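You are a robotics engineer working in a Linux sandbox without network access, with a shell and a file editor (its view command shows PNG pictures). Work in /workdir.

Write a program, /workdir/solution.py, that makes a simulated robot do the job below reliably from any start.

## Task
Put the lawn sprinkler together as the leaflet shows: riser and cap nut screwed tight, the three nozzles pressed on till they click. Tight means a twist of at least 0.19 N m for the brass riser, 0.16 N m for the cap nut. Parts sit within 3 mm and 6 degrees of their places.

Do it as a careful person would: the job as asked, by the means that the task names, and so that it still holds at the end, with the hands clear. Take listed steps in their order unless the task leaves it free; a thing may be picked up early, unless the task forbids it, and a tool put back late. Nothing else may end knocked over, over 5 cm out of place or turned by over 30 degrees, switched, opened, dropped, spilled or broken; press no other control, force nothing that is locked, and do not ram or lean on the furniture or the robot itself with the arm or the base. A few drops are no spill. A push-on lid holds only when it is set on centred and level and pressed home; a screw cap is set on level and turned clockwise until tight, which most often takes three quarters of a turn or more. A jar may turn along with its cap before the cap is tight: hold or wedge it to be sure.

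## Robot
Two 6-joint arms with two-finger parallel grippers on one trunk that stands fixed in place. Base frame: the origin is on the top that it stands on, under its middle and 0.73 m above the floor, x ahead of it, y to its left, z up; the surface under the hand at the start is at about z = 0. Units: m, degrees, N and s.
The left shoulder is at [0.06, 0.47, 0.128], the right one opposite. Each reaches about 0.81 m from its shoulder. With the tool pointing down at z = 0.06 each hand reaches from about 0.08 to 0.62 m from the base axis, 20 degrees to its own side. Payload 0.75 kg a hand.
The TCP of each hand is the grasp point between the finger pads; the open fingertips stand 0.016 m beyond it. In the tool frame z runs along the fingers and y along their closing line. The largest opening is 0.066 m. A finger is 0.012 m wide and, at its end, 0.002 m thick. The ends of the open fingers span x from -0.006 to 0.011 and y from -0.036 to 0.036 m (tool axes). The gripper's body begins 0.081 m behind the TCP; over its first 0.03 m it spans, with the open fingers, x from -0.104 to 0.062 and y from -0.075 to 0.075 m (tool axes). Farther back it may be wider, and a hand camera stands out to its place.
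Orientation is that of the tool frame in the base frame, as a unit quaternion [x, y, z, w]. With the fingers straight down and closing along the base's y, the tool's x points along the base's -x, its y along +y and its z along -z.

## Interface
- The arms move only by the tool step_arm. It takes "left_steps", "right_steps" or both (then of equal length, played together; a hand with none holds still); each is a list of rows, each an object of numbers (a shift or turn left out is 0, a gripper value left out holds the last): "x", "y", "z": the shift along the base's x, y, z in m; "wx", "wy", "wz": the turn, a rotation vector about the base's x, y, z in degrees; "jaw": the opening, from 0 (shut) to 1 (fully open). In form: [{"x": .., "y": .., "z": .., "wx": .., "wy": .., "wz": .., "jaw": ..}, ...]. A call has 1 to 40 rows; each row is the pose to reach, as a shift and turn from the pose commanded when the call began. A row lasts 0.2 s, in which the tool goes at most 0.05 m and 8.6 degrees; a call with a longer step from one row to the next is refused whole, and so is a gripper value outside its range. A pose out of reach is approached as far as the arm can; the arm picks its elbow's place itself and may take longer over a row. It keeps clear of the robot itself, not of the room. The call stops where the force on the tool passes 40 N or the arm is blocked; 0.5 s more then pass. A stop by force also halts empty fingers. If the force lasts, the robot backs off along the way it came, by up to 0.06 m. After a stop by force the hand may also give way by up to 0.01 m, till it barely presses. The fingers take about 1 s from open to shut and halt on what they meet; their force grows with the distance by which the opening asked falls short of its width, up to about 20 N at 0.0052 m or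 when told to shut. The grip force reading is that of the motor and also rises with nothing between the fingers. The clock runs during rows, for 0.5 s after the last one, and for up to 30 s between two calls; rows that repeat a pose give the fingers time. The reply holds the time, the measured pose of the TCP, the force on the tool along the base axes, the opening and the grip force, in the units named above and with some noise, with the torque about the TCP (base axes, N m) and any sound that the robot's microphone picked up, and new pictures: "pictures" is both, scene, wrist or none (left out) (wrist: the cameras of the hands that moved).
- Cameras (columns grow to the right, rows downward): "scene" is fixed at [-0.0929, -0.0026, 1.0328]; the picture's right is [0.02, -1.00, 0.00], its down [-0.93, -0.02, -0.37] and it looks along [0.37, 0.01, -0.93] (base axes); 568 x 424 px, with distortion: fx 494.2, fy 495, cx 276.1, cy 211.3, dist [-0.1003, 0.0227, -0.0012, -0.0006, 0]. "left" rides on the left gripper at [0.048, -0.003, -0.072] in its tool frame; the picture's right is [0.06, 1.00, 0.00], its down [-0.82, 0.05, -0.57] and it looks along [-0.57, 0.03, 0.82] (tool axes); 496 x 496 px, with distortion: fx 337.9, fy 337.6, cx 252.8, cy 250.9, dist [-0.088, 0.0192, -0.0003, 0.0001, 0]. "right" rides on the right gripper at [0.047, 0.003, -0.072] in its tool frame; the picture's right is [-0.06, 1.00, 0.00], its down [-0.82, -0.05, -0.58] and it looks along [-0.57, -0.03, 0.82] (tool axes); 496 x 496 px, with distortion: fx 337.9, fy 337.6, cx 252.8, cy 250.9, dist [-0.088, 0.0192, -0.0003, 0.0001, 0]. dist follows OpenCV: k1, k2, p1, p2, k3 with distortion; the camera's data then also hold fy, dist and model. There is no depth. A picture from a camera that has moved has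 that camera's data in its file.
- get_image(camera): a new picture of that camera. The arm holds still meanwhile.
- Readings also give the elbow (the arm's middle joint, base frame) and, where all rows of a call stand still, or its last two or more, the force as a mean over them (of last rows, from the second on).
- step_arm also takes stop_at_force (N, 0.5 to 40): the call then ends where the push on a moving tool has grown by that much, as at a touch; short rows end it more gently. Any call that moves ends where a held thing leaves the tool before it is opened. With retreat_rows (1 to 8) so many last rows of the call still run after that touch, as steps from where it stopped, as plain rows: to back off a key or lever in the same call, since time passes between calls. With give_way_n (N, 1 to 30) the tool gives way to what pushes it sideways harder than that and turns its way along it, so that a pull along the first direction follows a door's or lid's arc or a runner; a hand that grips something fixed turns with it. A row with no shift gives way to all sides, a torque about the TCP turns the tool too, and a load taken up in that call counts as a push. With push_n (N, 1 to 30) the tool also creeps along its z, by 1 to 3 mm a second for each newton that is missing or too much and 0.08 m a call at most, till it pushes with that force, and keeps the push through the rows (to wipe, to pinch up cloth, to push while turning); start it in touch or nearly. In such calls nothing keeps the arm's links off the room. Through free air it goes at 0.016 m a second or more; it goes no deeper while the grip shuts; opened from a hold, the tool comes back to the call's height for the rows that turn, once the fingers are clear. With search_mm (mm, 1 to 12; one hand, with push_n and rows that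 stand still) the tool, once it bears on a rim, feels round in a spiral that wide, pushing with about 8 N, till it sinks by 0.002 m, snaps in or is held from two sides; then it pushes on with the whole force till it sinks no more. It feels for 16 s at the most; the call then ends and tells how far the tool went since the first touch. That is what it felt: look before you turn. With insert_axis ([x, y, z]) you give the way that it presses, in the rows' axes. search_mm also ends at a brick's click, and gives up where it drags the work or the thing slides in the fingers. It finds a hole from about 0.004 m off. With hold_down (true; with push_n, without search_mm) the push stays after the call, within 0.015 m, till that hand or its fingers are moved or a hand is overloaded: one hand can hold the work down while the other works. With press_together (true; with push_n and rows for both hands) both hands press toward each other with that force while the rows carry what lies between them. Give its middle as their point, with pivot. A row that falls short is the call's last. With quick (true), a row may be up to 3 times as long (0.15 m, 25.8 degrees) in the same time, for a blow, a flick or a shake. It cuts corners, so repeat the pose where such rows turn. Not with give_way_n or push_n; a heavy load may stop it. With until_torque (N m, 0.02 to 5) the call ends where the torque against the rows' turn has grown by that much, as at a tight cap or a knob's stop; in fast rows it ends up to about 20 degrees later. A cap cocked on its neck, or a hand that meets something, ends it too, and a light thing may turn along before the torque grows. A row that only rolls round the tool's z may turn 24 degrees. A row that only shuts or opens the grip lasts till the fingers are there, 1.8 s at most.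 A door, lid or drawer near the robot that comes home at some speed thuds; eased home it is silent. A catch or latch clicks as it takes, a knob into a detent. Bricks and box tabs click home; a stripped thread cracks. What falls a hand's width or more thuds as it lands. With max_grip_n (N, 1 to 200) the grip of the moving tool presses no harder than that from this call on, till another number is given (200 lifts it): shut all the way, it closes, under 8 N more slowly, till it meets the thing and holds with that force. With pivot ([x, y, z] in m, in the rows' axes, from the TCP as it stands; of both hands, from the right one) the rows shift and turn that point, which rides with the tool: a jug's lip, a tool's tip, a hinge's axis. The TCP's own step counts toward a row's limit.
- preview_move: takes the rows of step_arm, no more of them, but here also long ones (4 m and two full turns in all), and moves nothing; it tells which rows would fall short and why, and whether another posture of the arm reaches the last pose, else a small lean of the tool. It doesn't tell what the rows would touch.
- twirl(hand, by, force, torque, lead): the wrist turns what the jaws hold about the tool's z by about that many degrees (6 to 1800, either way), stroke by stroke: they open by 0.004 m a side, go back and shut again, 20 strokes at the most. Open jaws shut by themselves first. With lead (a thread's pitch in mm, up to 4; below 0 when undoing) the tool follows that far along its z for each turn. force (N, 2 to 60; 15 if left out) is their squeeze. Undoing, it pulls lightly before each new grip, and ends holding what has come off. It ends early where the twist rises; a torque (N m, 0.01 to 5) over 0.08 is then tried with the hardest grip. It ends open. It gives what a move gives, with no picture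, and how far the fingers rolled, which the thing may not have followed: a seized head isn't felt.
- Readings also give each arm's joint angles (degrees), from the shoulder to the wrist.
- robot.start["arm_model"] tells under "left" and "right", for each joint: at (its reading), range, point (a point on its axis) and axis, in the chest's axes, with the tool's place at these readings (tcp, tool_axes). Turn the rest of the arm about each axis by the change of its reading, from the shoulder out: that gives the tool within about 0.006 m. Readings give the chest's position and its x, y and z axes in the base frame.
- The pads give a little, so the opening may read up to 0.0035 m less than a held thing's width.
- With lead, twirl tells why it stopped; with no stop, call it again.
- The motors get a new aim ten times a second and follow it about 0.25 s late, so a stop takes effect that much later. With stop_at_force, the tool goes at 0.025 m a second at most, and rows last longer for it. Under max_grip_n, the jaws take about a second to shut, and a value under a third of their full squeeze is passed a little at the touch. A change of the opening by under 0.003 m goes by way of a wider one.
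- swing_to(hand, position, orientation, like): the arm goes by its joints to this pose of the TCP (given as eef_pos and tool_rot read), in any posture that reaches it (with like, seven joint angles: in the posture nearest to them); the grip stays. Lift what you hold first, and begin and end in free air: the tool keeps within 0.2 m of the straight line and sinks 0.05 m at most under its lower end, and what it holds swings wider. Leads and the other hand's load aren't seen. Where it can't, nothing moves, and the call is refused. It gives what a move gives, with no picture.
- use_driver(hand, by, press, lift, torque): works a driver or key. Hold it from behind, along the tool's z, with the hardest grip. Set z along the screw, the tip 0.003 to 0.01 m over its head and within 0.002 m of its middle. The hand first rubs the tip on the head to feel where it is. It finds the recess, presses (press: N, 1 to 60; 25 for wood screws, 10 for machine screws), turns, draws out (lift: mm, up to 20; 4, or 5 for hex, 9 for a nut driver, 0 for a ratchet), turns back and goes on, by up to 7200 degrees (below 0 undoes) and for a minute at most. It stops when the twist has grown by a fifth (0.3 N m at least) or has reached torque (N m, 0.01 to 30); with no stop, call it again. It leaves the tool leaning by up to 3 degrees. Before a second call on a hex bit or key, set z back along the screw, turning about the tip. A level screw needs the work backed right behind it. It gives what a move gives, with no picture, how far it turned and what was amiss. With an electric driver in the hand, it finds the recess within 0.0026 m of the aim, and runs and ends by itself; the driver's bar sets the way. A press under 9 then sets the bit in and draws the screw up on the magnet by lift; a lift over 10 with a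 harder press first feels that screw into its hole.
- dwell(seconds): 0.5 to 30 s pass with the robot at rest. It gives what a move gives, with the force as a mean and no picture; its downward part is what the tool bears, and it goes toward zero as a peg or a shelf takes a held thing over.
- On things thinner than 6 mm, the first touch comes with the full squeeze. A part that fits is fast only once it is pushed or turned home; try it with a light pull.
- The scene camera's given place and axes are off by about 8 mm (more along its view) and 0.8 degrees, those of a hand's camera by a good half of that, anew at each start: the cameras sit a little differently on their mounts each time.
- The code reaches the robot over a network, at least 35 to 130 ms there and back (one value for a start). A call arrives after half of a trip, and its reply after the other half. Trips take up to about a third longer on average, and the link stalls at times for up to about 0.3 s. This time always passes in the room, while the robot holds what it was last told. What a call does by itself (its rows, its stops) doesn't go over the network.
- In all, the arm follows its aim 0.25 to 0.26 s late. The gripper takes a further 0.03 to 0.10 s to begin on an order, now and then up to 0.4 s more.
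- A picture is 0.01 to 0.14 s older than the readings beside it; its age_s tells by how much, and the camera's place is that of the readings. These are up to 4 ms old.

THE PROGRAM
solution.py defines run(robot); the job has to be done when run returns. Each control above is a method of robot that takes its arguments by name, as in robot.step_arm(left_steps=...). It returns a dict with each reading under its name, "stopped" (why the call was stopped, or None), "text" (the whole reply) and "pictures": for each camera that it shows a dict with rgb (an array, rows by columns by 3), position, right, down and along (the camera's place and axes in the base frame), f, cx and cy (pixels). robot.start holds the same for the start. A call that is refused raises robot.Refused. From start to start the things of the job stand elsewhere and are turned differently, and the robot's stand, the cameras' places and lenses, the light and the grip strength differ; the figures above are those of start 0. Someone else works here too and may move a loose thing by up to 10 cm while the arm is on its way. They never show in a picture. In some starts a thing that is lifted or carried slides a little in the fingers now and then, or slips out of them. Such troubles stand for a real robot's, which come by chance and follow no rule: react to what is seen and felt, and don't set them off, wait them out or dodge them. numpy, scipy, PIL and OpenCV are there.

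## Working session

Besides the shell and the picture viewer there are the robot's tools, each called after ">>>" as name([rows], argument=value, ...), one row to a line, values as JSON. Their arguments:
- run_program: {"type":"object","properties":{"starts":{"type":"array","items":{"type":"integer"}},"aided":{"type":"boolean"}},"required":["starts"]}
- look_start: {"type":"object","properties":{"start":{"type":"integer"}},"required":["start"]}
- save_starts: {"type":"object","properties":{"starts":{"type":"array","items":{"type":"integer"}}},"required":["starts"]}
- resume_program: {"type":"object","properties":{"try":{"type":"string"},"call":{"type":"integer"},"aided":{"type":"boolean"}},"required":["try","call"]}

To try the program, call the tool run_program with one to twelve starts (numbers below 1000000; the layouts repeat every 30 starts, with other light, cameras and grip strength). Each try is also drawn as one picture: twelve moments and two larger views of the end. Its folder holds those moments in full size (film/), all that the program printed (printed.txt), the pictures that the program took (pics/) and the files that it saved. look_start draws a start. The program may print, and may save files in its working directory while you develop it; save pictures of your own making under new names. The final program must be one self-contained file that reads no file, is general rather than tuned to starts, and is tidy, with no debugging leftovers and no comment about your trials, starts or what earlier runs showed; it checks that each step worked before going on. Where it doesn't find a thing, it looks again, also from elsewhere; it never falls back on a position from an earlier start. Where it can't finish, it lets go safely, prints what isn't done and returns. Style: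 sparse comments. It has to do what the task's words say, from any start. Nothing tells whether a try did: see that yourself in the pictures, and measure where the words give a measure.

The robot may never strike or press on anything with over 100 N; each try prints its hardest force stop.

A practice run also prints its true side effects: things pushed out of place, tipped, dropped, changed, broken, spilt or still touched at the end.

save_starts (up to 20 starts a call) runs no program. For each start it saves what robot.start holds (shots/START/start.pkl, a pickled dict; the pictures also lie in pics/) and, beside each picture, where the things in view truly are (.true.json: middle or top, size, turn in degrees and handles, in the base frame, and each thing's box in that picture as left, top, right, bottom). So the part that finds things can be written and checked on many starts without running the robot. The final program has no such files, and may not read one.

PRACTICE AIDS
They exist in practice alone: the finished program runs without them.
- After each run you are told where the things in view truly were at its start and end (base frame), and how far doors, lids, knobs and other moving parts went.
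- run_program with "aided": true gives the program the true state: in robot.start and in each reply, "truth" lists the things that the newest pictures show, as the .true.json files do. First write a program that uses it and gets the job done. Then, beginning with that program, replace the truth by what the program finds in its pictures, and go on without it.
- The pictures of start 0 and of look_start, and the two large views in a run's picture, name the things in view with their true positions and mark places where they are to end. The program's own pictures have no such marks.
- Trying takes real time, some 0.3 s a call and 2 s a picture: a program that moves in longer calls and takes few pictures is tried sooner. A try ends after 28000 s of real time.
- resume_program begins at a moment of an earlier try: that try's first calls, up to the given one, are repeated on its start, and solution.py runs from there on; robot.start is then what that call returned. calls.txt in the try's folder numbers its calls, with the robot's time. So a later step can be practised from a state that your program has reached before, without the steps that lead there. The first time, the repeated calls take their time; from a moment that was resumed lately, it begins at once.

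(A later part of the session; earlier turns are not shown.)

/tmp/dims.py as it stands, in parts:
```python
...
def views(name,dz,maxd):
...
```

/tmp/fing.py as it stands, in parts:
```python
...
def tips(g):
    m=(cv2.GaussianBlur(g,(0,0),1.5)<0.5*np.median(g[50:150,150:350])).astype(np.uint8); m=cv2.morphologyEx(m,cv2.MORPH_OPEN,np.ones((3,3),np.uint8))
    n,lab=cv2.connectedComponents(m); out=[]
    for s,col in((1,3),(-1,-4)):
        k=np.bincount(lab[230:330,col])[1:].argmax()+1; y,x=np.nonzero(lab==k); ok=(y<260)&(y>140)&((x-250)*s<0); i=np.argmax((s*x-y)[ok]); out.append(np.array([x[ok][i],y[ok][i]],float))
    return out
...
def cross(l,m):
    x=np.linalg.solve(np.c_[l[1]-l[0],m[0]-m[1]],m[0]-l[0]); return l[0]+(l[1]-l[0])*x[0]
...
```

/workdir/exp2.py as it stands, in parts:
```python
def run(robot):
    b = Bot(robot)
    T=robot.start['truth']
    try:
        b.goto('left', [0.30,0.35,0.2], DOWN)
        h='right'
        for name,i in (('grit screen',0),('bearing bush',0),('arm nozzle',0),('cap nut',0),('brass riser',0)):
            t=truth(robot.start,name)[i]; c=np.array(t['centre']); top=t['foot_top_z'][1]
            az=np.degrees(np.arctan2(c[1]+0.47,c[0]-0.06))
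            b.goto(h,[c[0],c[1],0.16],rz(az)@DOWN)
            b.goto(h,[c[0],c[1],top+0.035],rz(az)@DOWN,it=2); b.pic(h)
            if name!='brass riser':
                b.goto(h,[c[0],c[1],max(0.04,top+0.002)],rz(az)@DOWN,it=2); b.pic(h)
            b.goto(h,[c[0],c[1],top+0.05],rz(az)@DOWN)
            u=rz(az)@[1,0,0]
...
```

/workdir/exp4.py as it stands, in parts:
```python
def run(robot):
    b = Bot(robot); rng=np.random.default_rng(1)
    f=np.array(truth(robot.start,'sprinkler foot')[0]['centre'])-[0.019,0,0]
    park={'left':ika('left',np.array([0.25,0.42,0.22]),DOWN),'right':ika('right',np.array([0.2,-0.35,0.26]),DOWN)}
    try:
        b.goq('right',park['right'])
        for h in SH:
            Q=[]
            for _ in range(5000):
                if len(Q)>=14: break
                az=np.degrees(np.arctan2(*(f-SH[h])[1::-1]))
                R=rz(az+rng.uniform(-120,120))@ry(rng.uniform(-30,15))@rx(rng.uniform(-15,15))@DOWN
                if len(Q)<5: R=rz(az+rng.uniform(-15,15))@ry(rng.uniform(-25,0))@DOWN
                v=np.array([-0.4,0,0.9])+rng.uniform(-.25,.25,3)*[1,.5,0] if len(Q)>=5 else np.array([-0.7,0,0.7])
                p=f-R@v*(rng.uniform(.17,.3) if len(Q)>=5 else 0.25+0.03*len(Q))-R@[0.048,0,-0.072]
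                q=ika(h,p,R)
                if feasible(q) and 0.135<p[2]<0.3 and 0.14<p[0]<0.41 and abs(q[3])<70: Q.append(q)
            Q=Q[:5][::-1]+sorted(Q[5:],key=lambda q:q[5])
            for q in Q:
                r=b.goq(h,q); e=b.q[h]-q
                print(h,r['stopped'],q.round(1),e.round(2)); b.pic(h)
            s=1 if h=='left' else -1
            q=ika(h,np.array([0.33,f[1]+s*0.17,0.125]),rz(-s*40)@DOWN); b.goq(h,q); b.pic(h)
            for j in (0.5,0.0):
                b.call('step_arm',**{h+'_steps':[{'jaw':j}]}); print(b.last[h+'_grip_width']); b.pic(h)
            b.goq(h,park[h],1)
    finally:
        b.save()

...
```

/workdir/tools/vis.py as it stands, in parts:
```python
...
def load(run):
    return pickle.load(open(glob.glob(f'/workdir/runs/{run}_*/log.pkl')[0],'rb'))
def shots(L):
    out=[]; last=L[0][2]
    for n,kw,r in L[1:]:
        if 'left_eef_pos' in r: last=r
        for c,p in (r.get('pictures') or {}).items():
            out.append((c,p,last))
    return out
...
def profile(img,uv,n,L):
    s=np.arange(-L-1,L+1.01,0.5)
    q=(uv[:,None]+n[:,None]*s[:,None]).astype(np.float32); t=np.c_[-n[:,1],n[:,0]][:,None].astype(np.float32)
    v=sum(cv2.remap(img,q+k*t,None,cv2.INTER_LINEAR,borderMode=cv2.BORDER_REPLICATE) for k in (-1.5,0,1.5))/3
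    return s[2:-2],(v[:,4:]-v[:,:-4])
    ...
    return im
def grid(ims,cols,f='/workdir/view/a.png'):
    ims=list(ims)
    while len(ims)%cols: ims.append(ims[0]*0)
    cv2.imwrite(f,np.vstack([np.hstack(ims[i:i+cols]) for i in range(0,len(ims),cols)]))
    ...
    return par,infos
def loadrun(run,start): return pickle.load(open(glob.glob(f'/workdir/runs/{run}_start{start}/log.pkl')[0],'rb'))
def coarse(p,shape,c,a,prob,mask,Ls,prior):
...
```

```bash
mkdir -p /workdir/src /workdir/dev; cd /workdir; cat > src/10_geometry.py <<'E'
"""Assembles the lawn sprinkler. Lengths are in metres and angles in degrees unless a name says otherwise."""
import cv2
import numpy as np
from numpy.linalg import inv, norm
from scipy.optimize import least_squares

MM = 0.001
BOARD = 0.012
UP = np.array([0.0, 0.0, 1.0])
DOWN = np.diag([-1.0, 1.0, -1.0])


class Failure(Exception):
    """A step did not work out."""


# ---------------------------------------------------------------- geometry

def unit(v):
    return v / (norm(v, axis=-1, keepdims=True) + 1e-12)


def rot(x=0.0, y=0.0, z=0.0):
    return cv2.Rodrigues(np.radians([float(x), float(y), float(z)]))[0]


def rotvec(R):
    v = np.array([R[2, 1] - R[1, 2], R[0, 2] - R[2, 0], R[1, 0] - R[0, 1]])
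    return unit(v) * np.degrees(np.arctan2(norm(v), np.trace(R) - 1))


def pose(p=(0, 0, 0), R=np.eye(3)):
    T = np.eye(4)
    T[:3, :3], T[:3, 3] = R, p
    return T


def apply(T, X):
    return X @ T[:3, :3].T + T[:3, 3]


def raised(T, dz):
    return pose(UP * dz) @ T


def tilt(a, b=UP):
    return np.degrees(np.arctan2(norm(np.cross(a, b)), a @ b))


def bearing(v):
    return np.degrees(np.arctan2(v[1], v[0]))


def wrap(angle, period=360):
    return (angle + period / 2) % period - period / 2


def leaning(angle, towards):
    return rot(z=towards) @ rot(y=angle)


# ---------------------------------------------------------------- kinematics

SHOULDER = {'left': np.array([0.06, 0.47, 0.128]), 'right': np.array([0.06, -0.47, 0.128])}
LINKS = np.array([[0, 0, 0], [59.55, 0, 300], [0, 0, 200], [0, 0, 100], [0, 0, 104.7], [0, 0, 95]]) * MM
AXES = np.eye(3)[[2, 1, 1, 2, 1, 2]]
LOWEST = np.array([-150, -75, 27, -110, 14, -172])
HIGHEST = np.array([150, 66, 150, 110, 120, 172])


def chain(q):
    """Tool pose from the shoulder, with each joint's place and axis."""
    p, R, places, axes = np.zeros(3), np.eye(3), [], []
    for angle, axis, link in zip(q, AXES, LINKS):
        places.append(p)
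        axes.append(R @ axis)
        R = R @ rot(*axis * angle)
        p = p + R @ link
    return pose(p, R), np.array(places), np.array(axes)


def jacobian(q, point=(0, 0, 0)):
    """Shift of a point on the tool and turn of the tool, per degree of each joint."""
    T, places, axes = chain(q)
    return np.vstack([np.radians(np.cross(axes, apply(T, np.array(point)) - places).T), axes.T])


def joints_for(T):
    """Elbow-up joint angles for a tool pose given from the shoulder, or None."""
    upper, fore, hand = norm(LINKS[1]), LINKS[2, 2] + LINKS[3, 2], LINKS[4, 2] + LINKS[5, 2]
    wrist = T[:3, 3] - hand * T[:3, 2]
    cosine = (wrist @ wrist - upper ** 2 - fore ** 2) / (2 * upper * fore)
    if abs(cosine) > 1:
        return None
    bend, crank = np.arccos(cosine), np.arctan2(LINKS[1, 0], LINKS[1, 2])
    lift = np.arctan2(norm(wrist[:2]), wrist[2]) - np.arctan2(fore * np.sin(bend), upper + fore * cosine)
    q = np.r_[bearing(wrist), np.degrees([lift - crank, bend + crank])]
    M = leaning(q[1] + q[2], q[0]).T @ T[:3, :3]
    return np.r_[q, bearing(M[:, 2]), np.degrees(np.arccos(min(M[2, 2], 1))), bearing([-M[2, 0], M[2, 1]])]


def difference(goal, T):
    return np.r_[goal[:3, 3] - T[:3, 3], rotvec(goal[:3, :3] @ T[:3, :3].T)]


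def read_joints(side, reply):
    """The rounded joint readings, refined by the finer reading of the tool's pose."""
    q = np.delete(reply[side + '_joint angles'], 2) * ([-1, 1, 1, -1, 1, -1] if side == 'left' else 1.0)
    quat = np.array(reply[side + '_tool_rot'])
    R = rot(*unit(quat[:3]) * 2 * np.degrees(np.arctan2(norm(quat[:3]), quat[3])))
    error = difference(pose(reply[side + '_eef_pos'] - SHOULDER[side], R), chain(q)[0])
    weight = 1 / np.repeat([0.1 * MM, 0.046], 3)
    J = jacobian(q) * weight[:, None]
    return q + np.linalg.solve(J.T @ J + np.eye(6) / 0.04 ** 2, J.T @ (error * weight))


E
cat > src/20_shapes.py <<'E'
# ---------------------------------------------------------------- the parts

class Shape:
    """A body of revolution. The profile is (radius, height) in mm, counter-clockwise."""

    def __init__(self, profile, creases=(), hidden=()):
        self.profile = np.array(profile) * MM
        self.creases, self.hidden = creases, hidden
        self.sides = np.roll(self.profile, -1, 0) - self.profile
        self.normals = unit(self.sides[:, ::-1] * [1, -1])
        self.radius, self.height = self.profile.max(0)
        corners = np.round(self.profile * 1e4).astype(np.int32) + np.int32([0, 4])
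        corners[corners[:, 0] == 0, 0] = -10
        solid = cv2.fillPoly(np.zeros(corners.max(0)[::-1] + 5, np.uint8), [corners], 1)
        self.solid = cv2.erode(solid, np.ones((5, 5), np.uint8)) > 0
        around = np.radians(np.arange(0, 360, 15))
        self.rings = np.stack([np.c_[r * np.cos(around), r * np.sin(around), around * 0 + z] for r, z in self.profile])

    def blocks(self, X, directions):
        reach = np.linspace(0, 1, 40)[1:, None] ** 1.5 * np.hypot(2 * self.radius, self.height)
        Y = (X[:, None] + directions[:, None] * reach) * 1e4
        rows = np.clip(Y[..., 2] + 4.5, 0, self.solid.shape[0] - 1).astype(int)
        columns = np.minimum(np.hypot(Y[..., 0], Y[..., 1]) + 0.5, self.solid.shape[1] - 1).astype(int)
        return self.solid[rows, columns].any(1)

    def edges(self, eye, spacing):
        """Visible edge points, their tangents, and whether each is on the outline."""
        away, above = np.hypot(eye[0], eye[1]) + 1e-9, eye[2]
        points, tangents, grazing = [], [], []
        for i, (r, z) in enumerate(self.profile):
            before, after = self.normals[i - 1], self.normals[i]
            if r > 0 and i not in self.hidden:
                count = max(12, int(2 * np.pi * r / spacing))
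                f = (np.arange(count) + 0.5) * 2 * np.pi / count
                one, two = [n[0] * (away * np.cos(f) - r) + n[1] * (above - z) > 0 for n in (before, after)]
                graze = (one ^ two) & (before[0] * after[1] > before[1] * after[0])
                keep = graze | (one & two & (i in self.creases))
                f = f[keep]
                points.append(np.c_[r * np.cos(f), r * np.sin(f), f * 0 + z])
                tangents.append(np.c_[-np.sin(f), np.cos(f), f * 0])
                grazing.append(graze[keep])
            cosine = (after[0] * r - after[1] * (above - z)) / (after[0] * away) if after[0] > 0.05 else 2
            if abs(cosine) < 1:
                count = max(1, round(norm(self.sides[i]) * away / norm(eye) / spacing))
                along = self.profile[i] + self.sides[i] * (np.arange(count)[:, None] + 0.5) / count
                for sign in (1, -1):
                    plane = np.array([[cosine, sign * np.sqrt(1 - cosine ** 2), 0], UP])
                    points.append(along @ plane)
                    tangents.append(np.tile(unit(self.sides[i]) @ plane, (count, 1)))
                    grazing.append(np.ones(count, bool))
        R = rot(z=bearing(eye))
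        X, tangents, grazing = np.vstack(points) @ R.T, np.vstack(tangents) @ R.T, np.concatenate(grazing)
        back = unit(eye - X)
        seen = ~self.blocks(X, back)
        return X[seen], tangents[seen], (grazing & ~self.blocks(X, -back))[seen]


class Part:
    """A kind of part: its shapes with their offsets, its colour, and the band (mm) where it is gripped."""

    def __init__(self, name, colour, shape, band=None, extras=()):
        self.name, self.colour, self.shape = name, colour, shape
        self.band = np.array(band or (0, 0)) * MM
        self.pieces = [(shape, np.zeros(3)), *extras]
        self.points = np.vstack([s.rings.reshape(-1, 3) + offset for s, offset in self.pieces])
        self.width, self.height = 2 * shape.radius, shape.height

    def edges(self, eye, spacing):
        found = [(offset, *s.edges(eye - offset, spacing)) for s, offset in self.pieces]
        return [np.concatenate(column) for column in zip(*[(X + offset, t, o) for offset, X, t, o in found])]


SPIGOTS = [rot(z=angle)[:, 0] * 80 * MM for angle in (0, 120, 240)]
SPIGOT_SHAPE = Shape([(0, 0), (9.3, 0), (9.3, 12.7), (4.6, 12.7), (4.6, 22), (0, 22)], (2, 3, 4))

FOOT = Part('foot', 'green', Shape([(0, 0), (82, 0), (82, 4.5), (20.9, 24), (20.9, 43.5), (10.25, 43.5),
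                                    (10.25, 20), (0, 20)], (4, 5), (3, 6)))
SCREEN = Part('grit screen', 'blue', Shape([(0, 0), (9.7, 0), (9.7, 17.4), (14.46, 17.4), (14.46, 26.5),
                                            (8.65, 26.5), (8.65, 3), (0, 3)], (4, 5), (6,)), (18, 26.5))
RISER = Part('brass riser', 'brass', Shape([(22, 0), (25.35, 0), (25.35, 22), (6.5, 25.8), (6.5, 68), (5.4, 68),
                                            (5.4, 78), (4.4, 79), (0, 79), (0, 20), (22, 20)], (2, 7), (10,)), (3, 22))
BUSH = Part('bearing bush', 'white', Shape([(7.47, 0), (13.9, 0), (13.9, 12.1), (7.47, 12.1)], (0, 1, 2, 3)), (2, 12))
ROTOR = Part('rotor', 'yellow', Shape([(7.1, 0), (17.9, 0), (17.9, 24.7), (7.1, 24.7)], (2, 3)), (13, 24.7),
             [(SPIGOT_SHAPE, offset) for offset in SPIGOTS])
NUT = Part('cap nut', 'brass', Shape([(6, 0), (14.7, 0), (14.7, 12.9), (12, 17.5), (7, 20.4), (0, 22), (0, 12),
                                      (6, 12)], (0,), (7,)), (2, 13))
NOZZLE = Part('nozzle', 'red', Shape([(4.9, 0), (8.85, 0), (8.85, 12.3), (4.43, 23.7), (1.15, 23.7), (1.15, 10),
                                      (4.9, 10)], (0, 4), (5, 6)), (2, 12.3))
SPIGOT = Part('spigot', 'yellow', SPIGOT_SHAPE)


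E
cat > src/30_vision.py <<'E'
# ---------------------------------------------------------------- pictures

MOUNT = {'left': pose(np.array([47.4, -2.7, -71.6]) * MM, rot(-28.06, -26.42, 83.61)),
         'right': pose(np.array([47.4, 2.9, -71.3]) * MM, rot(-26.86, -28.50, 90.19))}
# One finger as its camera sees it, in the tool frame, with y counted from its inner face.
FINGER_OUTLINE = np.array([[14.3, 12.7, -10], [9.59, 0.04, 15.59], [-0.7, -0.08, 15.29], [-9.68, 2.4, -10]]) * MM
FINGER_HULL = np.array([[10, 0, 16], [-1, 0, 16], [10, 2, 15], [-1, 2, 15], [19, 0, -40], [-21, 0, -40],
                        [21, 29, -40], [-21, 29, -40]]) * MM


def fingers(points, width):
    return np.array([(points + [0, width / 2, 0]) * [1, sign, 1] for sign in (1, -1)])


class View:
    """A picture from a hand's camera. Its pose follows the arm's calibration."""

    grids = {}

    def __init__(self, arm, picture):
        self.arm, self.q, self.width, self.rgb = arm, arm.q, arm.width, picture['rgb']
        self.focus = np.array([picture['f'], picture.get('fy', picture['f'])])
        self.centre = np.array([picture['cx'], picture['cy']])
        self.dist = np.array(picture.get('dist', np.zeros(5)))
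        self.size = np.array(self.rgb.shape[1::-1])
        self.log = cv2.GaussianBlur(np.log(self.rgb.astype(np.float32) + 12), (0, 0), 0.7)
        if arm.side not in self.grids:
            K = np.array([[self.focus[0], 0, self.centre[0]], [0, self.focus[1], self.centre[1]], [0, 0, 1]])
            uv = np.indices(self.size).T.reshape(-1, 1, 2).astype(np.float32)
            rays = cv2.undistortPointsIter(uv, K, self.dist, None, None, (cv2.TERM_CRITERIA_COUNT, 10, 0))
            self.grids[arm.side] = rays.reshape(*self.size[::-1], 2)
        self.grid = self.grids[arm.side]
        self.update()

    def update(self):
        self.tool = self.arm.tool(self.q)
        self.camera = self.tool @ self.arm.mount
        self.eye = self.camera[:3, 3]
        self.hidden = self.cover(apply(self.tool, fingers(FINGER_HULL, self.width)), 4)

    def flat(self, X):
        P = (X - self.eye) @ self.camera[:3, :3]
        return P[..., :2] / np.maximum(P[..., 2:], 0.002)

    def pixels(self, X):
        xy = np.clip(self.flat(X), -3, 3)
        x, y, (k1, k2, p1, p2, k3) = xy[..., 0], xy[..., 1], self.dist
        r = x * x + y * y
        skew = np.stack([2 * p1 * x * y + p2 * (r + 2 * x * x), p1 * (r + 2 * y * y) + 2 * p2 * x * y], -1)
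        return (xy * (1 + r * (k1 + r * (k2 + r * k3)))[..., None] + skew) * self.focus + self.centre

    def on_plane(self, uv, z):
        """Where the rays of these pixels meet a level plane."""
        u, v = np.clip(np.round(uv).astype(int), 0, self.size - 1).T
        ray = self.grid[v, u] @ self.camera[:3, :2].T + self.camera[:3, 2]
        return self.eye + ray * (z - self.eye[2]) / np.minimum(ray[..., 2:], -1e-3)

    def cover(self, clouds, margin):
        """The pixels that these convex clouds of points cover."""
        canvas = np.zeros((800, 800), np.uint8)
        for cloud in clouds:
            cv2.fillConvexPoly(canvas, cv2.convexHull(np.int32(np.clip(self.flat(cloud), -40, 40) * 350 + 400.5)), 1)
        canvas = cv2.dilate(canvas, np.ones((2 * margin + 1,) * 2, np.uint8))
        return cv2.remap(canvas, self.grid * 350 + 400, None, cv2.INTER_NEAREST) > 0

    def shows(self, X, margin=3):
        uv = self.pixels(X)
        u, v = np.clip(uv.astype(int), 0, self.size - 1).T
        return ((uv > margin) & (uv < self.size - 1 - margin)).all(-1) & ~self.hidden[v, u]

    def across(self, X, tangents):
        uv = self.pixels(X)
        return uv, unit(self.pixels(X + tangents * 0.1 * MM) - uv)[:, ::-1] * [1, -1]

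    def colour(self, name):
        """How surely each pixel has this colour, from 0 to 1."""
        r, g, b = self.log.transpose(2, 0, 1)
        score = {'green': (g - 0.6 * r - 0.4 * b - 0.08) / 0.15}[name]
        return np.clip(score, 0, 1)


def sample(image, uv):
    return cv2.remap(image, uv.astype(np.float32), None, cv2.INTER_LINEAR, borderValue=(np.nan,) * 3)


def edge_offsets(image, uv, normals, outline, reach):
    """Distance along each normal to the nearest strong edge, and how clear that edge is."""
    steps = np.arange(-reach - 1, reach + 1.01, 0.5)
    line, along = uv[:, None] + normals[:, None] * steps[:, None], (normals[:, ::-1] * [-1, 1])[:, None]
    values = sum(sample(image, line + k * along) for k in (-1.5, 0, 1.5)) / 3
    change = np.nan_to_num(values[:, 4:] - values[:, :-4])
    light = change.mean(2)
    hue = norm(change - light[..., None], axis=2)
    strength, steps = np.where(outline[:, None], np.hypot(0.15 * light, hue), np.hypot(light, 2 * hue)), steps[2:-2]
    before, here, after = strength[:, :-2], strength[:, 1:-1], strength[:, 2:]
    peak = (here >= before) & (here > after) & (before > 0) & (after > 0)
    best = np.arange(len(uv)), np.argmax(peak * here * np.exp(-0.8 * (steps[1:-1] / reach) ** 2), 1)
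    fine = 0.25 * (before - after) / np.minimum(before - 2 * here + after, -1e-9)
    return steps[1:-1][best[1]] + np.clip(fine[best], -0.25, 0.25), np.clip((here * peak)[best] / 0.06 - 0.33, 0, 1)


def colour_offsets(image, uv, normals, reach):
    """Distance along each outward normal to where the part's colour ends, and how clearly it ends."""
    steps = np.arange(-reach - 4, reach + 5.0)
    values, n = sample(image, uv[:, None] + normals[:, None] * steps[:, None]), len(steps)
    drop = np.nan_to_num(sum(values[:, 4 - k:n - 4 - k] - values[:, 4 + k:n - 4 + k] for k in (1, 2, 4)) / 3)
    best = np.argmax(drop * np.exp(-0.5 * (steps[4:-4] / reach) ** 2), 1)
    return steps[4:-4][best], np.clip(drop[np.arange(len(uv)), best] * 2 - 0.5, 0, 1)


def fit(views, part, guess, doubt, rough=(), fine=(6, 4, 2.5, 2), axes=np.eye(3), held=False):
    """Moves the guessed pose till the part's edges lie on those in the pictures.

    doubt: how far the guess may be off, in mm along and degrees about the axes. rough, fine: search widths in
    pixels, for the border of the part's colour and for sharp edges. Returns the pose and the share of edges found.
    """
    T, spread = guess, np.array(doubt) * np.repeat([MM, 1], 3)
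    masks = [np.where(view.hidden & (not held), np.float32('nan'), np.float32(1)) for view in views]
    colours = [view.colour(part.colour) * mask for view, mask in zip(views, masks)] if rough else masks
    logs = [view.log * mask[..., None] for view, mask in zip(views, masks)]
    share = 0.0
    for stage, reach in enumerate([*rough, *fine]):
        J, offsets, clear = [], [], []
        by_colour = stage < len(rough)
        for view, colour, log in zip(views, colours, logs):
            eye = apply(inv(T), view.eye)
            local, tangents, outline = part.edges(eye, norm(eye) / view.focus[0] * 4)
            X = apply(T, local)
            keep = (view.shows(X) | held) & (outline | (not by_colour))
            if keep.sum() < 8:
                continue
            X, local, outline = X[keep], local[keep], outline[keep]
            uv, normals = view.across(X, tangents[keep] @ T[:3, :3].T)
            if by_colour:
                inner = view.pixels(apply(T, part.core(local)))
                normals *= np.sign(((uv - inner) * normals).sum(1))[:, None]
            offset, weight = (colour_offsets(colour, uv, normals, reach) if by_colour
                              else edge_offsets(log, uv, normals, outline, reach))
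            moves = [*axes.T, *(np.radians(np.cross(axis, X - T[:3, 3])) for axis in axes.T)]
            J.append(np.stack([((view.pixels(X + 1e-5 * m) - uv) * normals).sum(1) * 1e5 for m in moves], 1))
            offsets.append(offset)
            clear.append(weight)
        if not J:
            return T, 0.0
        J, offsets, clear = np.vstack(J), np.concatenate(offsets), np.concatenate(clear)
        home, step = (difference(guess, T).reshape(2, 3) @ axes).ravel(), np.zeros(6)
        for k in range(6):
            scale = max(2 if by_colour else 0.6, reach * 0.6 ** (k + 1 - by_colour))
            weight = clear / (1 + ((offsets - J @ step) / scale) ** 2) ** 2 / (9 if by_colour else 1)
            step = np.linalg.solve(J.T @ (J * weight[:, None]) + np.diag(spread ** -2.0),
                                   J.T @ (weight * offsets) + home / spread ** 2)
        share = np.mean(clear * (abs(offsets - J @ step) < (3 if by_colour else 1)))
        T = pose(T[:3, 3] + axes @ step[:3], rot(*axes @ step[3:]) @ T[:3, :3])
    return T, share


def find_fingers(views):
    """Where the tool point lies in the camera's frame, from the outline of the dark open fingers."""
    view = views[0]
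    bright = np.median([v.log.mean(2) for v in views], 0).astype(np.float32)
    corners = apply(view.tool, fingers(FINGER_OUTLINE, view.width))
    points, tangents = [], []
    for sign, finger in zip((1, -1), corners):
        for a, b, count in zip(finger, finger[1:], (14, 8, 14)):
            points.append(a + (b - a) * np.linspace(0.1, 0.9, count)[:, None])
            tangents.append(np.tile(sign * unit(b - a), (count, 1)))
    X = np.vstack(points)
    normals = view.across(X, np.vstack(tangents))[1]
    shift = np.zeros(3)
    for span, gap in ((16, 6), (4, 3), (1, 1.5), (0.3, 1)):
        shifts = shift + (np.indices((13, 13, 13)).reshape(3, -1).T - 6) / 6 * span * MM
        uv = view.pixels(X + shifts[:, None])
        contrast = np.nan_to_num(sample(bright, uv - gap * normals) - sample(bright, uv + gap * normals))
        shift = shifts[np.argmax(np.minimum(contrast, 1.2).mean(1))]
    return apply(inv(view.camera), view.tool[:3, 3] + shift)


E
python3 - <<'E'
import re
s=open('/workdir/src/20_shapes.py').read()
s=s.replace('''    def edges(self, eye, spacing):
        found =''','''    def core(self, X):
        """For points on the surface, points deep inside the same piece."""
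        offsets = np.array([offset for _, offset in self.pieces])
        nearest = offsets[np.argmin(norm(X[:, None] - offsets, axis=2), 1)]
        return nearest + UP * np.clip(X[:, 2:], 0.2 * self.height, 0.8 * self.height)

    def edges(self, eye, spacing):
        found =''')
open('/workdir/src/20_shapes.py','w').write(s)
E
cat > src/40_arm.py <<'E'
# ---------------------------------------------------------------- the arms

JAW = 0.066
# Friction holds each joint this far behind its command, after slow and after fast moves.
SLOW_LAG = np.array([0.16, 0.9, 0.58, 0.24, 0.36, 0.25])
FAST_LAG = np.array([0.08, 0.75, 0.52, 0.22, 0.3, 0.15])
# Likely size of the errors: joint zeros, camera shift, camera turn, shoulder shift.
ERROR_SIZE = np.r_[2, 0.5, 0.6, 3, 2, 3, [6 * MM] * 3, [0.35] * 3, [2 * MM] * 3]


class Arm:
    """One arm, moved in true coordinates with its calibration and the friction of its joints allowed for."""

    def __init__(self, robot, side):
        self.robot, self.side = robot, side
        self.q, self.width = read_joints(side, robot.start), robot.start[side + '_grip_width']
        self.lag, self.heading, self.reply = np.zeros(6), np.zeros(6), robot.start
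        self.calibrate(np.zeros(15))

    def calibrate(self, errors):
        self.errors, self.zeros, self.base = errors, errors[:6], SHOULDER[self.side] + errors[12:]
        self.mount = pose(errors[6:9]) @ MOUNT[self.side] @ pose(R=rot(*errors[9:12]))

    def tool(self, q=None):
        return pose(self.base) @ chain((self.q if q is None else q) + self.zeros)[0]

    def solve(self, T, slack=0):
        """Joint readings for a true tool pose; None if they come within the slack of a limit."""
        q = joints_for(pose(-self.base) @ T)
        if q is None:
            return None
        q = q - self.zeros
        q[5] = wrap(q[5])
        return q if (q > LOWEST + slack).all() and (q < HIGHEST - slack).all() else None

    def call(self, control, **arguments):
        self.reply = getattr(self.robot, control)(**arguments)
        q = read_joints(self.side, self.reply)
        self.lag = np.clip(self.lag - (q - self.q), -SLOW_LAG, SLOW_LAG)
        self.q, self.width = q, self.reply[self.side + '_grip_width']
        return self.reply

    def rows(self, rows, **options):
        return self.call('step_arm', **{self.side + '_steps': rows}, **options)

    def play(self, waypoints, width=None, pace=1.0, **options):
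        """Goes through the joint waypoints; returns the reason if the move was stopped."""
        start = q = self.q
        lag = self.lag
        commands = [q + lag]
        for target in waypoints:
            change = target - q
            count = int(max(norm(jacobian(q)[:3] @ change) / 0.036, abs(change).max() / 7) / pace) + 1
            lag = np.where(abs(change) > 0.04, np.sign(change) * (FAST_LAG if abs(change).max() > 6 else SLOW_LAG), lag)
            commands += [q + change * (i + 1) / count + lag for i in range(count)]
            heading, q = np.where(abs(change) > 0.04, np.sign(change), 0), target
        poses = [chain(commands[0])[0]]
        for a, b in zip(commands, commands[1:]):
            step = difference(chain(b)[0], poses[-1])
            count = int(max(norm(step[:3]) / 0.046, norm(step[3:]) / 8)) + 1
            poses += [chain(a + (b - a) * (i + 1) / count)[0] for i in range(count)]
        for first in range(0, len(poses) - 1, 40):
            rows = [dict(zip(('x', 'y', 'z', 'wx', 'wy', 'wz'), difference(T, poses[first]).tolist()))
                    for T in poses[first + 1:first + 41]]
            if width is not None:
                rows[0]['jaw'] = float(min(width / JAW, 1))
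            if self.rows(rows, **options)['stopped']:
                self.lag = np.zeros(6)
                return self.reply['stopped']
        moved = (heading != 0) & ((self.q - start) * heading > 0.1) | (abs(change) > 2)
        self.lag = np.where(moved, heading * SLOW_LAG, np.clip(commands[-1] - self.q, -SLOW_LAG, SLOW_LAG))
        return None

    def line(self, goal, **options):
        """Goes straight to a pose nearby."""
        T = self.tool()
        step = difference(goal, T)
        count = int(norm(step[:3]) / 0.012) + 1
        between = [pose(T[:3, 3] + step[:3] * f, rot(*step[3:] * f) @ T[:3, :3]) for f in np.arange(1, count + 1) / count]
        waypoints = [q for q in (self.solve(T, -6) for T in between) if q is not None]
        if not waypoints:
            raise Failure('a pose is out of reach')
        return self.play(waypoints, **options)

    def miss(self, goal, tip):
        T = self.tool()
        return np.r_[apply(goal, tip) - apply(T, tip), difference(goal, T)[3:]]

    def nudge(self, goal, tip, **options):
        """One small step to the goal. The wrist stands in for big joints that would have to reverse a little."""
        weight = 1 / np.array([0.2 * MM, 0.2 * MM, 0.6 * MM, 0.4, 0.4, 1.0])
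        J, error = jacobian(self.q + self.zeros, tip) * weight[:, None], self.miss(goal, tip) * weight
        change, free = np.linalg.solve(J, error), np.ones(6, bool)
        for least in ([0.12, 0.1, 0.1, 0, 0, 0], [0.08, 0.06, 0.06, 0.05, 0.05, 0.3]):
            free &= abs(change) > np.where(change * self.lag < 0, 1.6, 1) * least
            change = np.zeros(6)
            if free.any():
                change[free] = np.linalg.lstsq(J[:, free], error, rcond=None)[0]
        return self.play([self.q + change], **options)

    def settle(self, goal, tip=UP * 0.016, side=0.4, height=1.0, tries=5, **options):
        """Corrects till the tip is within so many mm of its goal."""
        for _ in range(tries):
            error = self.miss(goal, tip)
            if norm(error[:2]) < side * MM and abs(error[2]) < height * MM and norm(error[3:5]) < 1:
                break
            if self.line(goal, **options) if norm(error[:3]) > 0.015 else self.nudge(goal, tip, **options):
                return self.reply['stopped']
        return None

    def grip(self, width):
        self.rows([{'jaw': float(np.clip(width / JAW, 0, 1))}])
        for _ in range(4):
            before = self.width
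            if abs(before - width) < 0.7 * MM:
                break
            self.rows([{}])
            if abs(self.width - before) < 0.2 * MM:
                break

    def look(self):
        return View(self, self.rows([{}], pictures='wrist')['pictures'][self.side])


def calibrate(arms, sightings, tips, foot):
    """Fits the arms' errors to sightings of the level foot and of the fingers. Returns the foot's place and the misfit."""
    def residuals(x):
        for arm, errors in zip(arms, x[2:].reshape(-1, 15)):
            arm.calibrate(errors * ERROR_SIZE)
        out = []
        for arm, q, seen in sightings:
            T = arm.tool(q) @ arm.mount @ seen
            out += [(apply(T, UP * 0.02) - [*x[:2], BOARD + 0.02]) / (0.5 * MM), T[:2, 2] / np.radians(0.15)]
        out += [apply(arm.mount, tip) / (0.3 * MM) for arm, tip in tips.items()]
        return np.concatenate([*out, x[2:]])

    start = np.concatenate([foot[:2], *[arm.errors / ERROR_SIZE for arm in arms]])
    best = least_squares(residuals, start, loss='soft_l1', f_scale=2, x_scale='jac', max_nfev=20).x
    misfit = abs(residuals(best)[:5 * len(sightings)]).max()
    return np.array([*best[:2], BOARD]), misfit


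E
cat > dev/offline.py <<'E'
import pickle,glob,sys,os,json,time
import numpy as np
np.set_printoptions(precision=4, suppress=True, linewidth=170)
for f in sorted(glob.glob('/workdir/src/*.py')): exec(compile(open(f).read(),f,'exec'))
def loadrun(run,start): return pickle.load(open(glob.glob(f'/workdir/runs/{run}_start{start}/log.pkl')[0],'rb'))
class Fake:
    def __init__(s,start): s.start=start
def replay_views(L,arms=None):
    arms=arms or {h:Arm(Fake(L[0][2]),h) for h in SHOULDER}; out=[]
    for n,kw,r in L[1:]:
        if 'left_eef_pos' in r:
            for h,a in arms.items(): a.q=read_joints(h,r); a.width=r[h+'_grip_width']
        for c,p in (r.get('pictures') or {}).items():
            if c in arms: v=View(arms[c],p); v.truth=r.get('truth'); out.append(v)
    return arms,out
def grid(ims,cols,f='/workdir/view/a.png'):
    ims=list(ims)
    while len(ims)%cols: ims.append(ims[0]*0)
    cv2.imwrite(f,np.vstack([np.hstack(ims[i:i+cols]) for i in range(0,len(ims),cols)]))
def bgr(v): return np.clip((v.rgb[:,:,::-1]/255.)**0.7*255,0,255).astype(np.uint8)
def draw(v,items,sc=2,crop=None,text=None):
    im=cv2.resize(bgr(v),None,fx=sc,fy=sc,interpolation=cv2.INTER_CUBIC); U=[]
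    for part,T in items:
        eye=apply(inv(T),v.eye); X,t,o=part.edges(eye,norm(eye)/338*4); uv=v.pixels(apply(T,X)); U.append(uv)
        for q,k in zip(uv,o): cv2.circle(im,tuple(np.round(((q+.5)*sc-.5)*16).astype(int)),16,(0,255,0) if k else (255,0,255),-1,cv2.LINE_AA,4)
    if crop:
        uv=np.clip(U[0],0,495); c=(uv.min(0)+uv.max(0))/2; r=np.ptp(uv,axis=0).max()/2+14
        im=cv2.resize(cv2.getRectSubPix(im,(int(r*2*sc),int(r*2*sc)),tuple(c*sc)),(crop,crop),interpolation=cv2.INTER_AREA)
    if text: cv2.putText(im,text,(3,13),0,0.42,(0,255,255),1)
    return im
E
cat > /tmp/t1.py <<'E'
exec(open('/workdir/dev/offline.py').read())
CAL=pickle.load(open('/tmp/calib.pkl','rb')); ims=[]
for st in (0,7,9,2):
    L=loadrun('008',st); arms,V=replay_views(L); t0=time.time(); S=[]; tips={}
    f=np.array([t for t in L[0][2]['truth'] if t['name']=='sprinkler foot'][0]['centre'])-[.019,0,.022]
    for h,a in arms.items():
        W=[v for v in V if v.arm is a and v.width>.06]; W=[W[i] for i in (1,6,9,12)]
        tips[a]=find_fingers(W); print(st,h,'tip',-apply(a.mount,tips[a])*1e3,[(-apply(a.mount,find_fingers([w]))*1e3).round(1) for w in W[:2]])
        for v in W:
            T,s=fit([v],FOOT,pose(f),(30,30,30,6,6,1),(60,40,20,10),(8,5,3,2,2)); S.append((a,v.q,inv(v.camera)@T)); print(round(s,2),end=' ')
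    t1=time.time(); foot,mis=calibrate(list(arms.values()),S,tips,f); print(foot,mis,t1-t0,time.time()-t1)
    for h,a in arms.items(): print((a.errors*np.r_[[1]*6,[1e3]*3,1,1,1,[1e3]*3]).round(2)); print(CAL[st,h].round(2))
    v=W[2]; v.update(); im=draw(v,[(FOOT,pose(foot))],1); im[v.hidden]=im[v.hidden]*.7+[60,0,0]; ims.append(im)
grid(ims,4)
E
python3 /tmp/t1.py
```

```text
0 left tip [-0.1721  2.3323 -8.8719] [array([-0.2,  2.4, -8.8]), array([-0.2,  2.3, -8.8])]
0.94 0.89 0.92 0.94 0 right tip [ 0.4679  0.3316 -1.9875] [array([ 0.6,  0.3, -1.8]), array([ 0.5,  0.4, -2. ])]
0.92 0.89 0.9 0.91 [0.359  0.0324 0.012 ] 1.5915307122837952 0.519428014755249 0.42920565605163574
[-0.25 -0.09  0.22  1.67  1.91 -1.79  0.02  2.3  -8.6  -0.26  0.04 -0.01  0.1  -0.2   1.26]
[ 0.24 -0.09  0.22  1.74  1.93 -1.88  0.35  2.32 -8.71 -0.42 -0.01  0.01  1.73 -5.32  0.89]
[ 2.23  0.23  0.44 -4.27 -1.23 -5.04  0.44 -0.67 -2.06  0.06  0.69  0.31 -0.1   0.2   1.25]
[ 1.55  0.05  0.59 -4.13 -1.33 -5.69  0.58 -0.17 -1.96  0.06  0.32  0.61  0.6   1.11  0.8 ]
7 left tip [-2.1546  4.8467 -4.7524] [array([-2.2,  4.8, -4.8]), array([-2.2,  4.9, -4.5])]
0.85 0.91 0.89 0.86 7 right tip [5.2464 5.2417 0.0707] [array([5.2, 5.2, 0.1]), array([5.3, 5.2, 0.1])]
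0.92 0.9 0.87 0.95 [ 0.3673 -0.0709  0.012 ] 1.6077907181474338 0.4485509395599365 0.41750311851501465
[ 1.57  0.16 -0.14 -3.06  1.38 -1.32 -2.26  5.35 -4.82  0.08 -0.33 -0.27  0.16  0.06  4.52]
[ 1.38 -0.17 -0.33 -3.03  1.73 -1.45 -2.27  5.33 -5.08  0.11 -0.25 -0.18 -0.5   1.    0.8 ]
[ 0.51  0.14 -0.05 -1.43 -0.78 -0.55  4.65  5.22 -0.03  0.15  0.01 -0.02 -0.18 -0.06  0.15]
[ 0.8   0.06 -0.04 -1.38 -0.72 -0.61  5.09  5.33  0.02  0.07 -0.07 -0.03 -0.37 -0.48  0.02]
9 left tip [  4.9785  -0.6148 -11.3727] [array([  4.9,  -0.6, -11.2]), array([ 1.5,  2. , -3.7])]
0.93 0.91 0.89 0.92 9 right tip [-6.8375 -0.7431  2.2919] [array([-6.7, -0.7,  2.5]), array([-6.9, -0.8,  2.3])]
0.91 0.88 0.86 0.89 [0.3666 0.1283 0.012 ] 2.1158538555393624 0.4487171173095703 0.37865185737609863
[ -0.41   0.18   0.16   0.53  -1.14   3.08   4.76  -1.32 -11.62   0.17   0.39   0.32   0.09  -0.18   0.86]
[ -0.45   0.     0.29   0.51  -1.15   3.07   4.64  -1.34 -11.62   0.18   0.41   0.38  -1.12   1.28   0.89]
[ 2.21  0.64 -0.41 -5.3  -1.41  1.32 -6.53 -0.58  2.51 -0.26 -0.08 -0.04 -0.09  0.18 -0.03]
[ 2.31  0.62 -0.42 -5.17 -1.4   0.68 -6.48  0.11  2.94 -0.34 -0.46  0.38  0.18  0.41  0.33]
2 left tip [ 0.5472 -0.1874 -0.0126] [array([ 0.5, -0.2,  0.1]), array([ 0.4, -0.3,  0.3])]
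0.89 0.86 0.86 0.91 2 right tip [-3.3476 -1.5048  3.2523] [array([-3.4, -1.5,  3.4]), array([-3.4, -1.5,  3.3])]
0.88 0.84 0.87 0.9 [ 0.3635 -0.0177  0.012 ] 1.4054514432834897 0.4983506202697754 0.38625359535217285
[-0.84  0.28 -0.31  2.93  1.35 -3.01  0.36 -0.12  0.05 -0.07 -0.05 -0.08  0.06 -0.24  1.41]
[-0.74  0.11 -0.42  3.01  1.52 -2.97  0.44  0.06  0.13 -0.05 -0.14  0.03  1.17 -2.84 -0.02]
[ 1.92  0.36 -0.31 -3.32 -1.37  0.49 -3.24 -1.97  3.44 -0.18  0.3   0.22 -0.06  0.24 -0.13]
[ 1.68  0.34 -0.22 -3.34 -1.49  0.15 -3.16 -1.68  3.58 -0.23  0.11  0.39 -0.89 -1.42  0.38]
```

View /workdir/view/a.png

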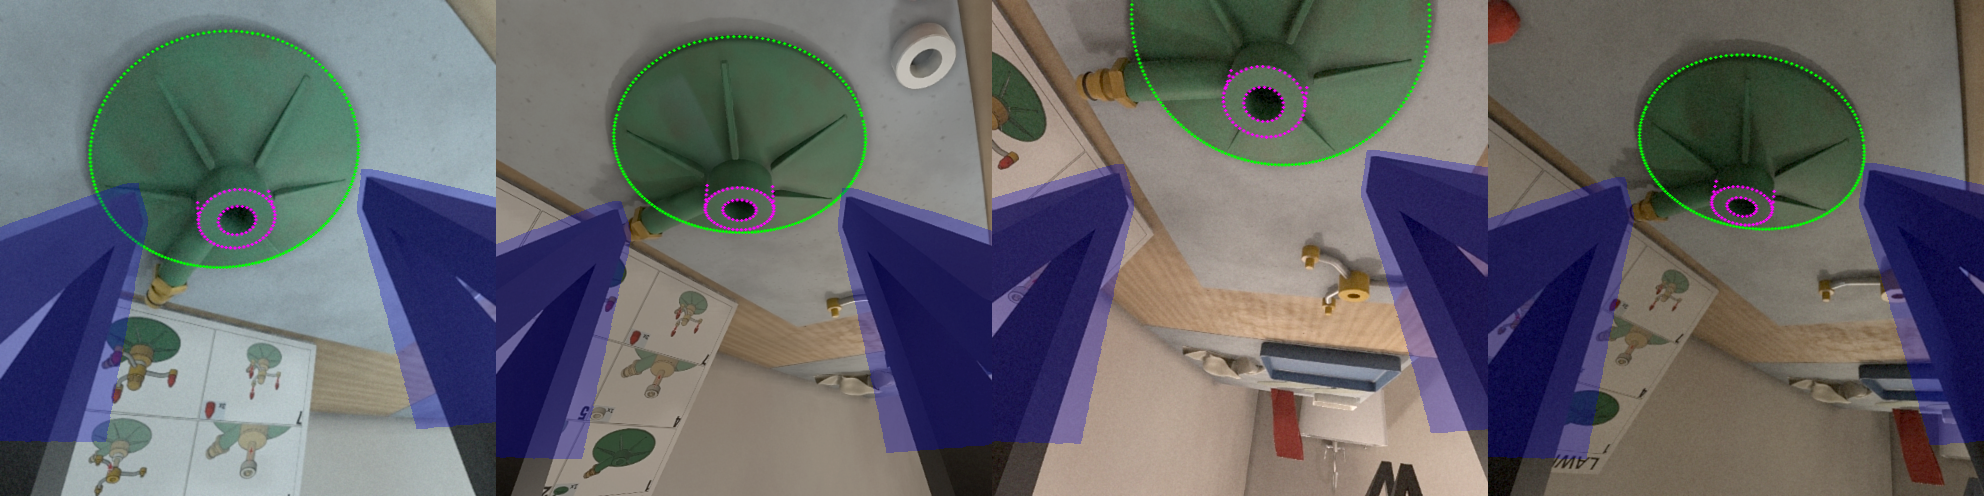

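```bash
cd /workdir; ls src dev; python3 - <<'E'
s=open('/workdir/src/30_vision.py').read()
a=s.index('FINGER_HULL ='); b=s.index('def fingers')
s=s[:a]+'''FINGER_HULL = np.array([[10, 0, 16], [-1, 0, 16], [10, 2, 15], [-1, 2, 15], [24, 0, -62], [-31, 7, -72],
                        [24, 40, -62], [-31, 42, -72]]) * MM


'''+s[b:]
open('/workdir/src/30_vision.py','w').write(s)
E
python3 /tmp/t1.py > /dev/null; python3 - <<'E'
import json,glob
for n in (0,1,2,4,7,9,11,16,19):
    T={}
    for c in ('scene','left','right'):
        for t in json.load(open(f'/workdir/shots/{n}/pics/000_{c}.true.json'))['things']: T[t['name']]=t
    print(n,[(k,T[k]['centre'],T[k].get('size'),T[k].get('yaw'),T[k].get('top_z')) for k in T if k in('leaflet','washing basket','blue t-shirt','grey work board')], [k for k in T if k not in ('leaflet','washing basket','blue t-shirt','grey work board','grit screen','bearing bush','three-arm rotor','brass riser','cap nut','arm nozzle','sprinkler foot')])
E
```

```text
dev:
offline.py

src:
10_geometry.py
20_shapes.py
30_vision.py
40_arm.py
0 [('grey work board', [0.365, 0.03, 0.006], [0.7, 0.28, 0.012], -90.0, None), ('leaflet', [0.621, 0.044, 0.133], [0.42, 0.193, 0.265], -91.0, None), ('washing basket', [0.325, -0.53, 0.043], [0.3, 0.23, 0.085], -90.0, None), ('blue t-shirt', [0.333, -0.553, 0.048], None, None, 0.148)] []
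1 [('grey work board', [0.365, 0.03, 0.006], [0.7, 0.28, 0.012], -90.0, None), ('leaflet', [0.615, 0.03, 0.133], [0.42, 0.193, 0.265], -90.0, None)] []
2 [('grey work board', [0.365, -0.02, 0.006], [0.7, 0.28, 0.012], -90.0, None), ('leaflet', [0.633, -0.019, 0.133], [0.42, 0.193, 0.265], -90.0, None), ('washing basket', [0.325, -0.58, 0.043], [0.3, 0.23, 0.085], -90.0, None), ('blue t-shirt', [0.333, -0.603, 0.048], None, None, 0.148)] []
4 [('grey work board', [0.365, 0.13, 0.006], [0.7, 0.28, 0.012], -90.0, None), ('leaflet', [0.625, 0.113, 0.133], [0.42, 0.193, 0.265], -88.0, None), ('washing basket', [0.325, -0.43, 0.043], [0.3, 0.23, 0.085], -90.0, None), ('blue t-shirt', [0.333, -0.453, 0.048], None, None, 0.148)] ['grease tin']
7 [('grey work board', [0.365, -0.07, 0.006], [0.7, 0.28, 0.012], -90.0, None), ('leaflet', [0.629, -0.053, 0.133], [0.42, 0.193, 0.265], -90.0, None), ('washing basket', [0.325, -0.63, 0.043], [0.3, 0.23, 0.085], -90.0, None), ('blue t-shirt', [0.333, -0.653, 0.048], None, None, 0.148)] ['grease tin']
9 [('grey work board', [0.365, 0.13, 0.006], [0.7, 0.28, 0.012], -90.0, None), ('leaflet', [0.63, 0.135, 0.133], [0.42, 0.193, 0.265], -89.0, None)] []
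11 [('grey work board', [0.365, -0.02, 0.006], [0.7, 0.28, 0.012], -90.0, None), ('blue t-shirt', [0.333, -0.603, 0.048], None, None, 0.148), ('washing basket', [0.325, -0.58, 0.043], [0.3, 0.23, 0.085], -90.0, None), ('leaflet', [0.626, -0.034, 0.133], [0.42, 0.193, 0.265], -91.0, None)] ['hand cleaner tin', 'grease tin']
16 [('grey work board', [0.365, -0.07, 0.006], [0.7, 0.28, 0.012], -90.0, None), ('leaflet', [0.619, -0.07, 0.133], [0.42, 0.193, 0.265], -91.0, None), ('blue t-shirt', [0.333, -0.653, 0.048], None, None, 0.148), ('washing basket', [0.325, -0.63, 0.043], [0.3, 0.23, 0.085], -90.0, None)] ['grease tin', 'hand cleaner tin']
19 [('grey work board', [0.365, 0.08, 0.006], [0.7, 0.28, 0.012], -90.0, None), ('leaflet', [0.615, 0.08, 0.133], [0.42, 0.193, 0.265], -90.0, None), ('washing basket', [0.325, -0.48, 0.043], [0.3, 0.23, 0.085], -90.0, None), ('blue t-shirt', [0.333, -0.503, 0.048], None, None, 0.148)] []
```

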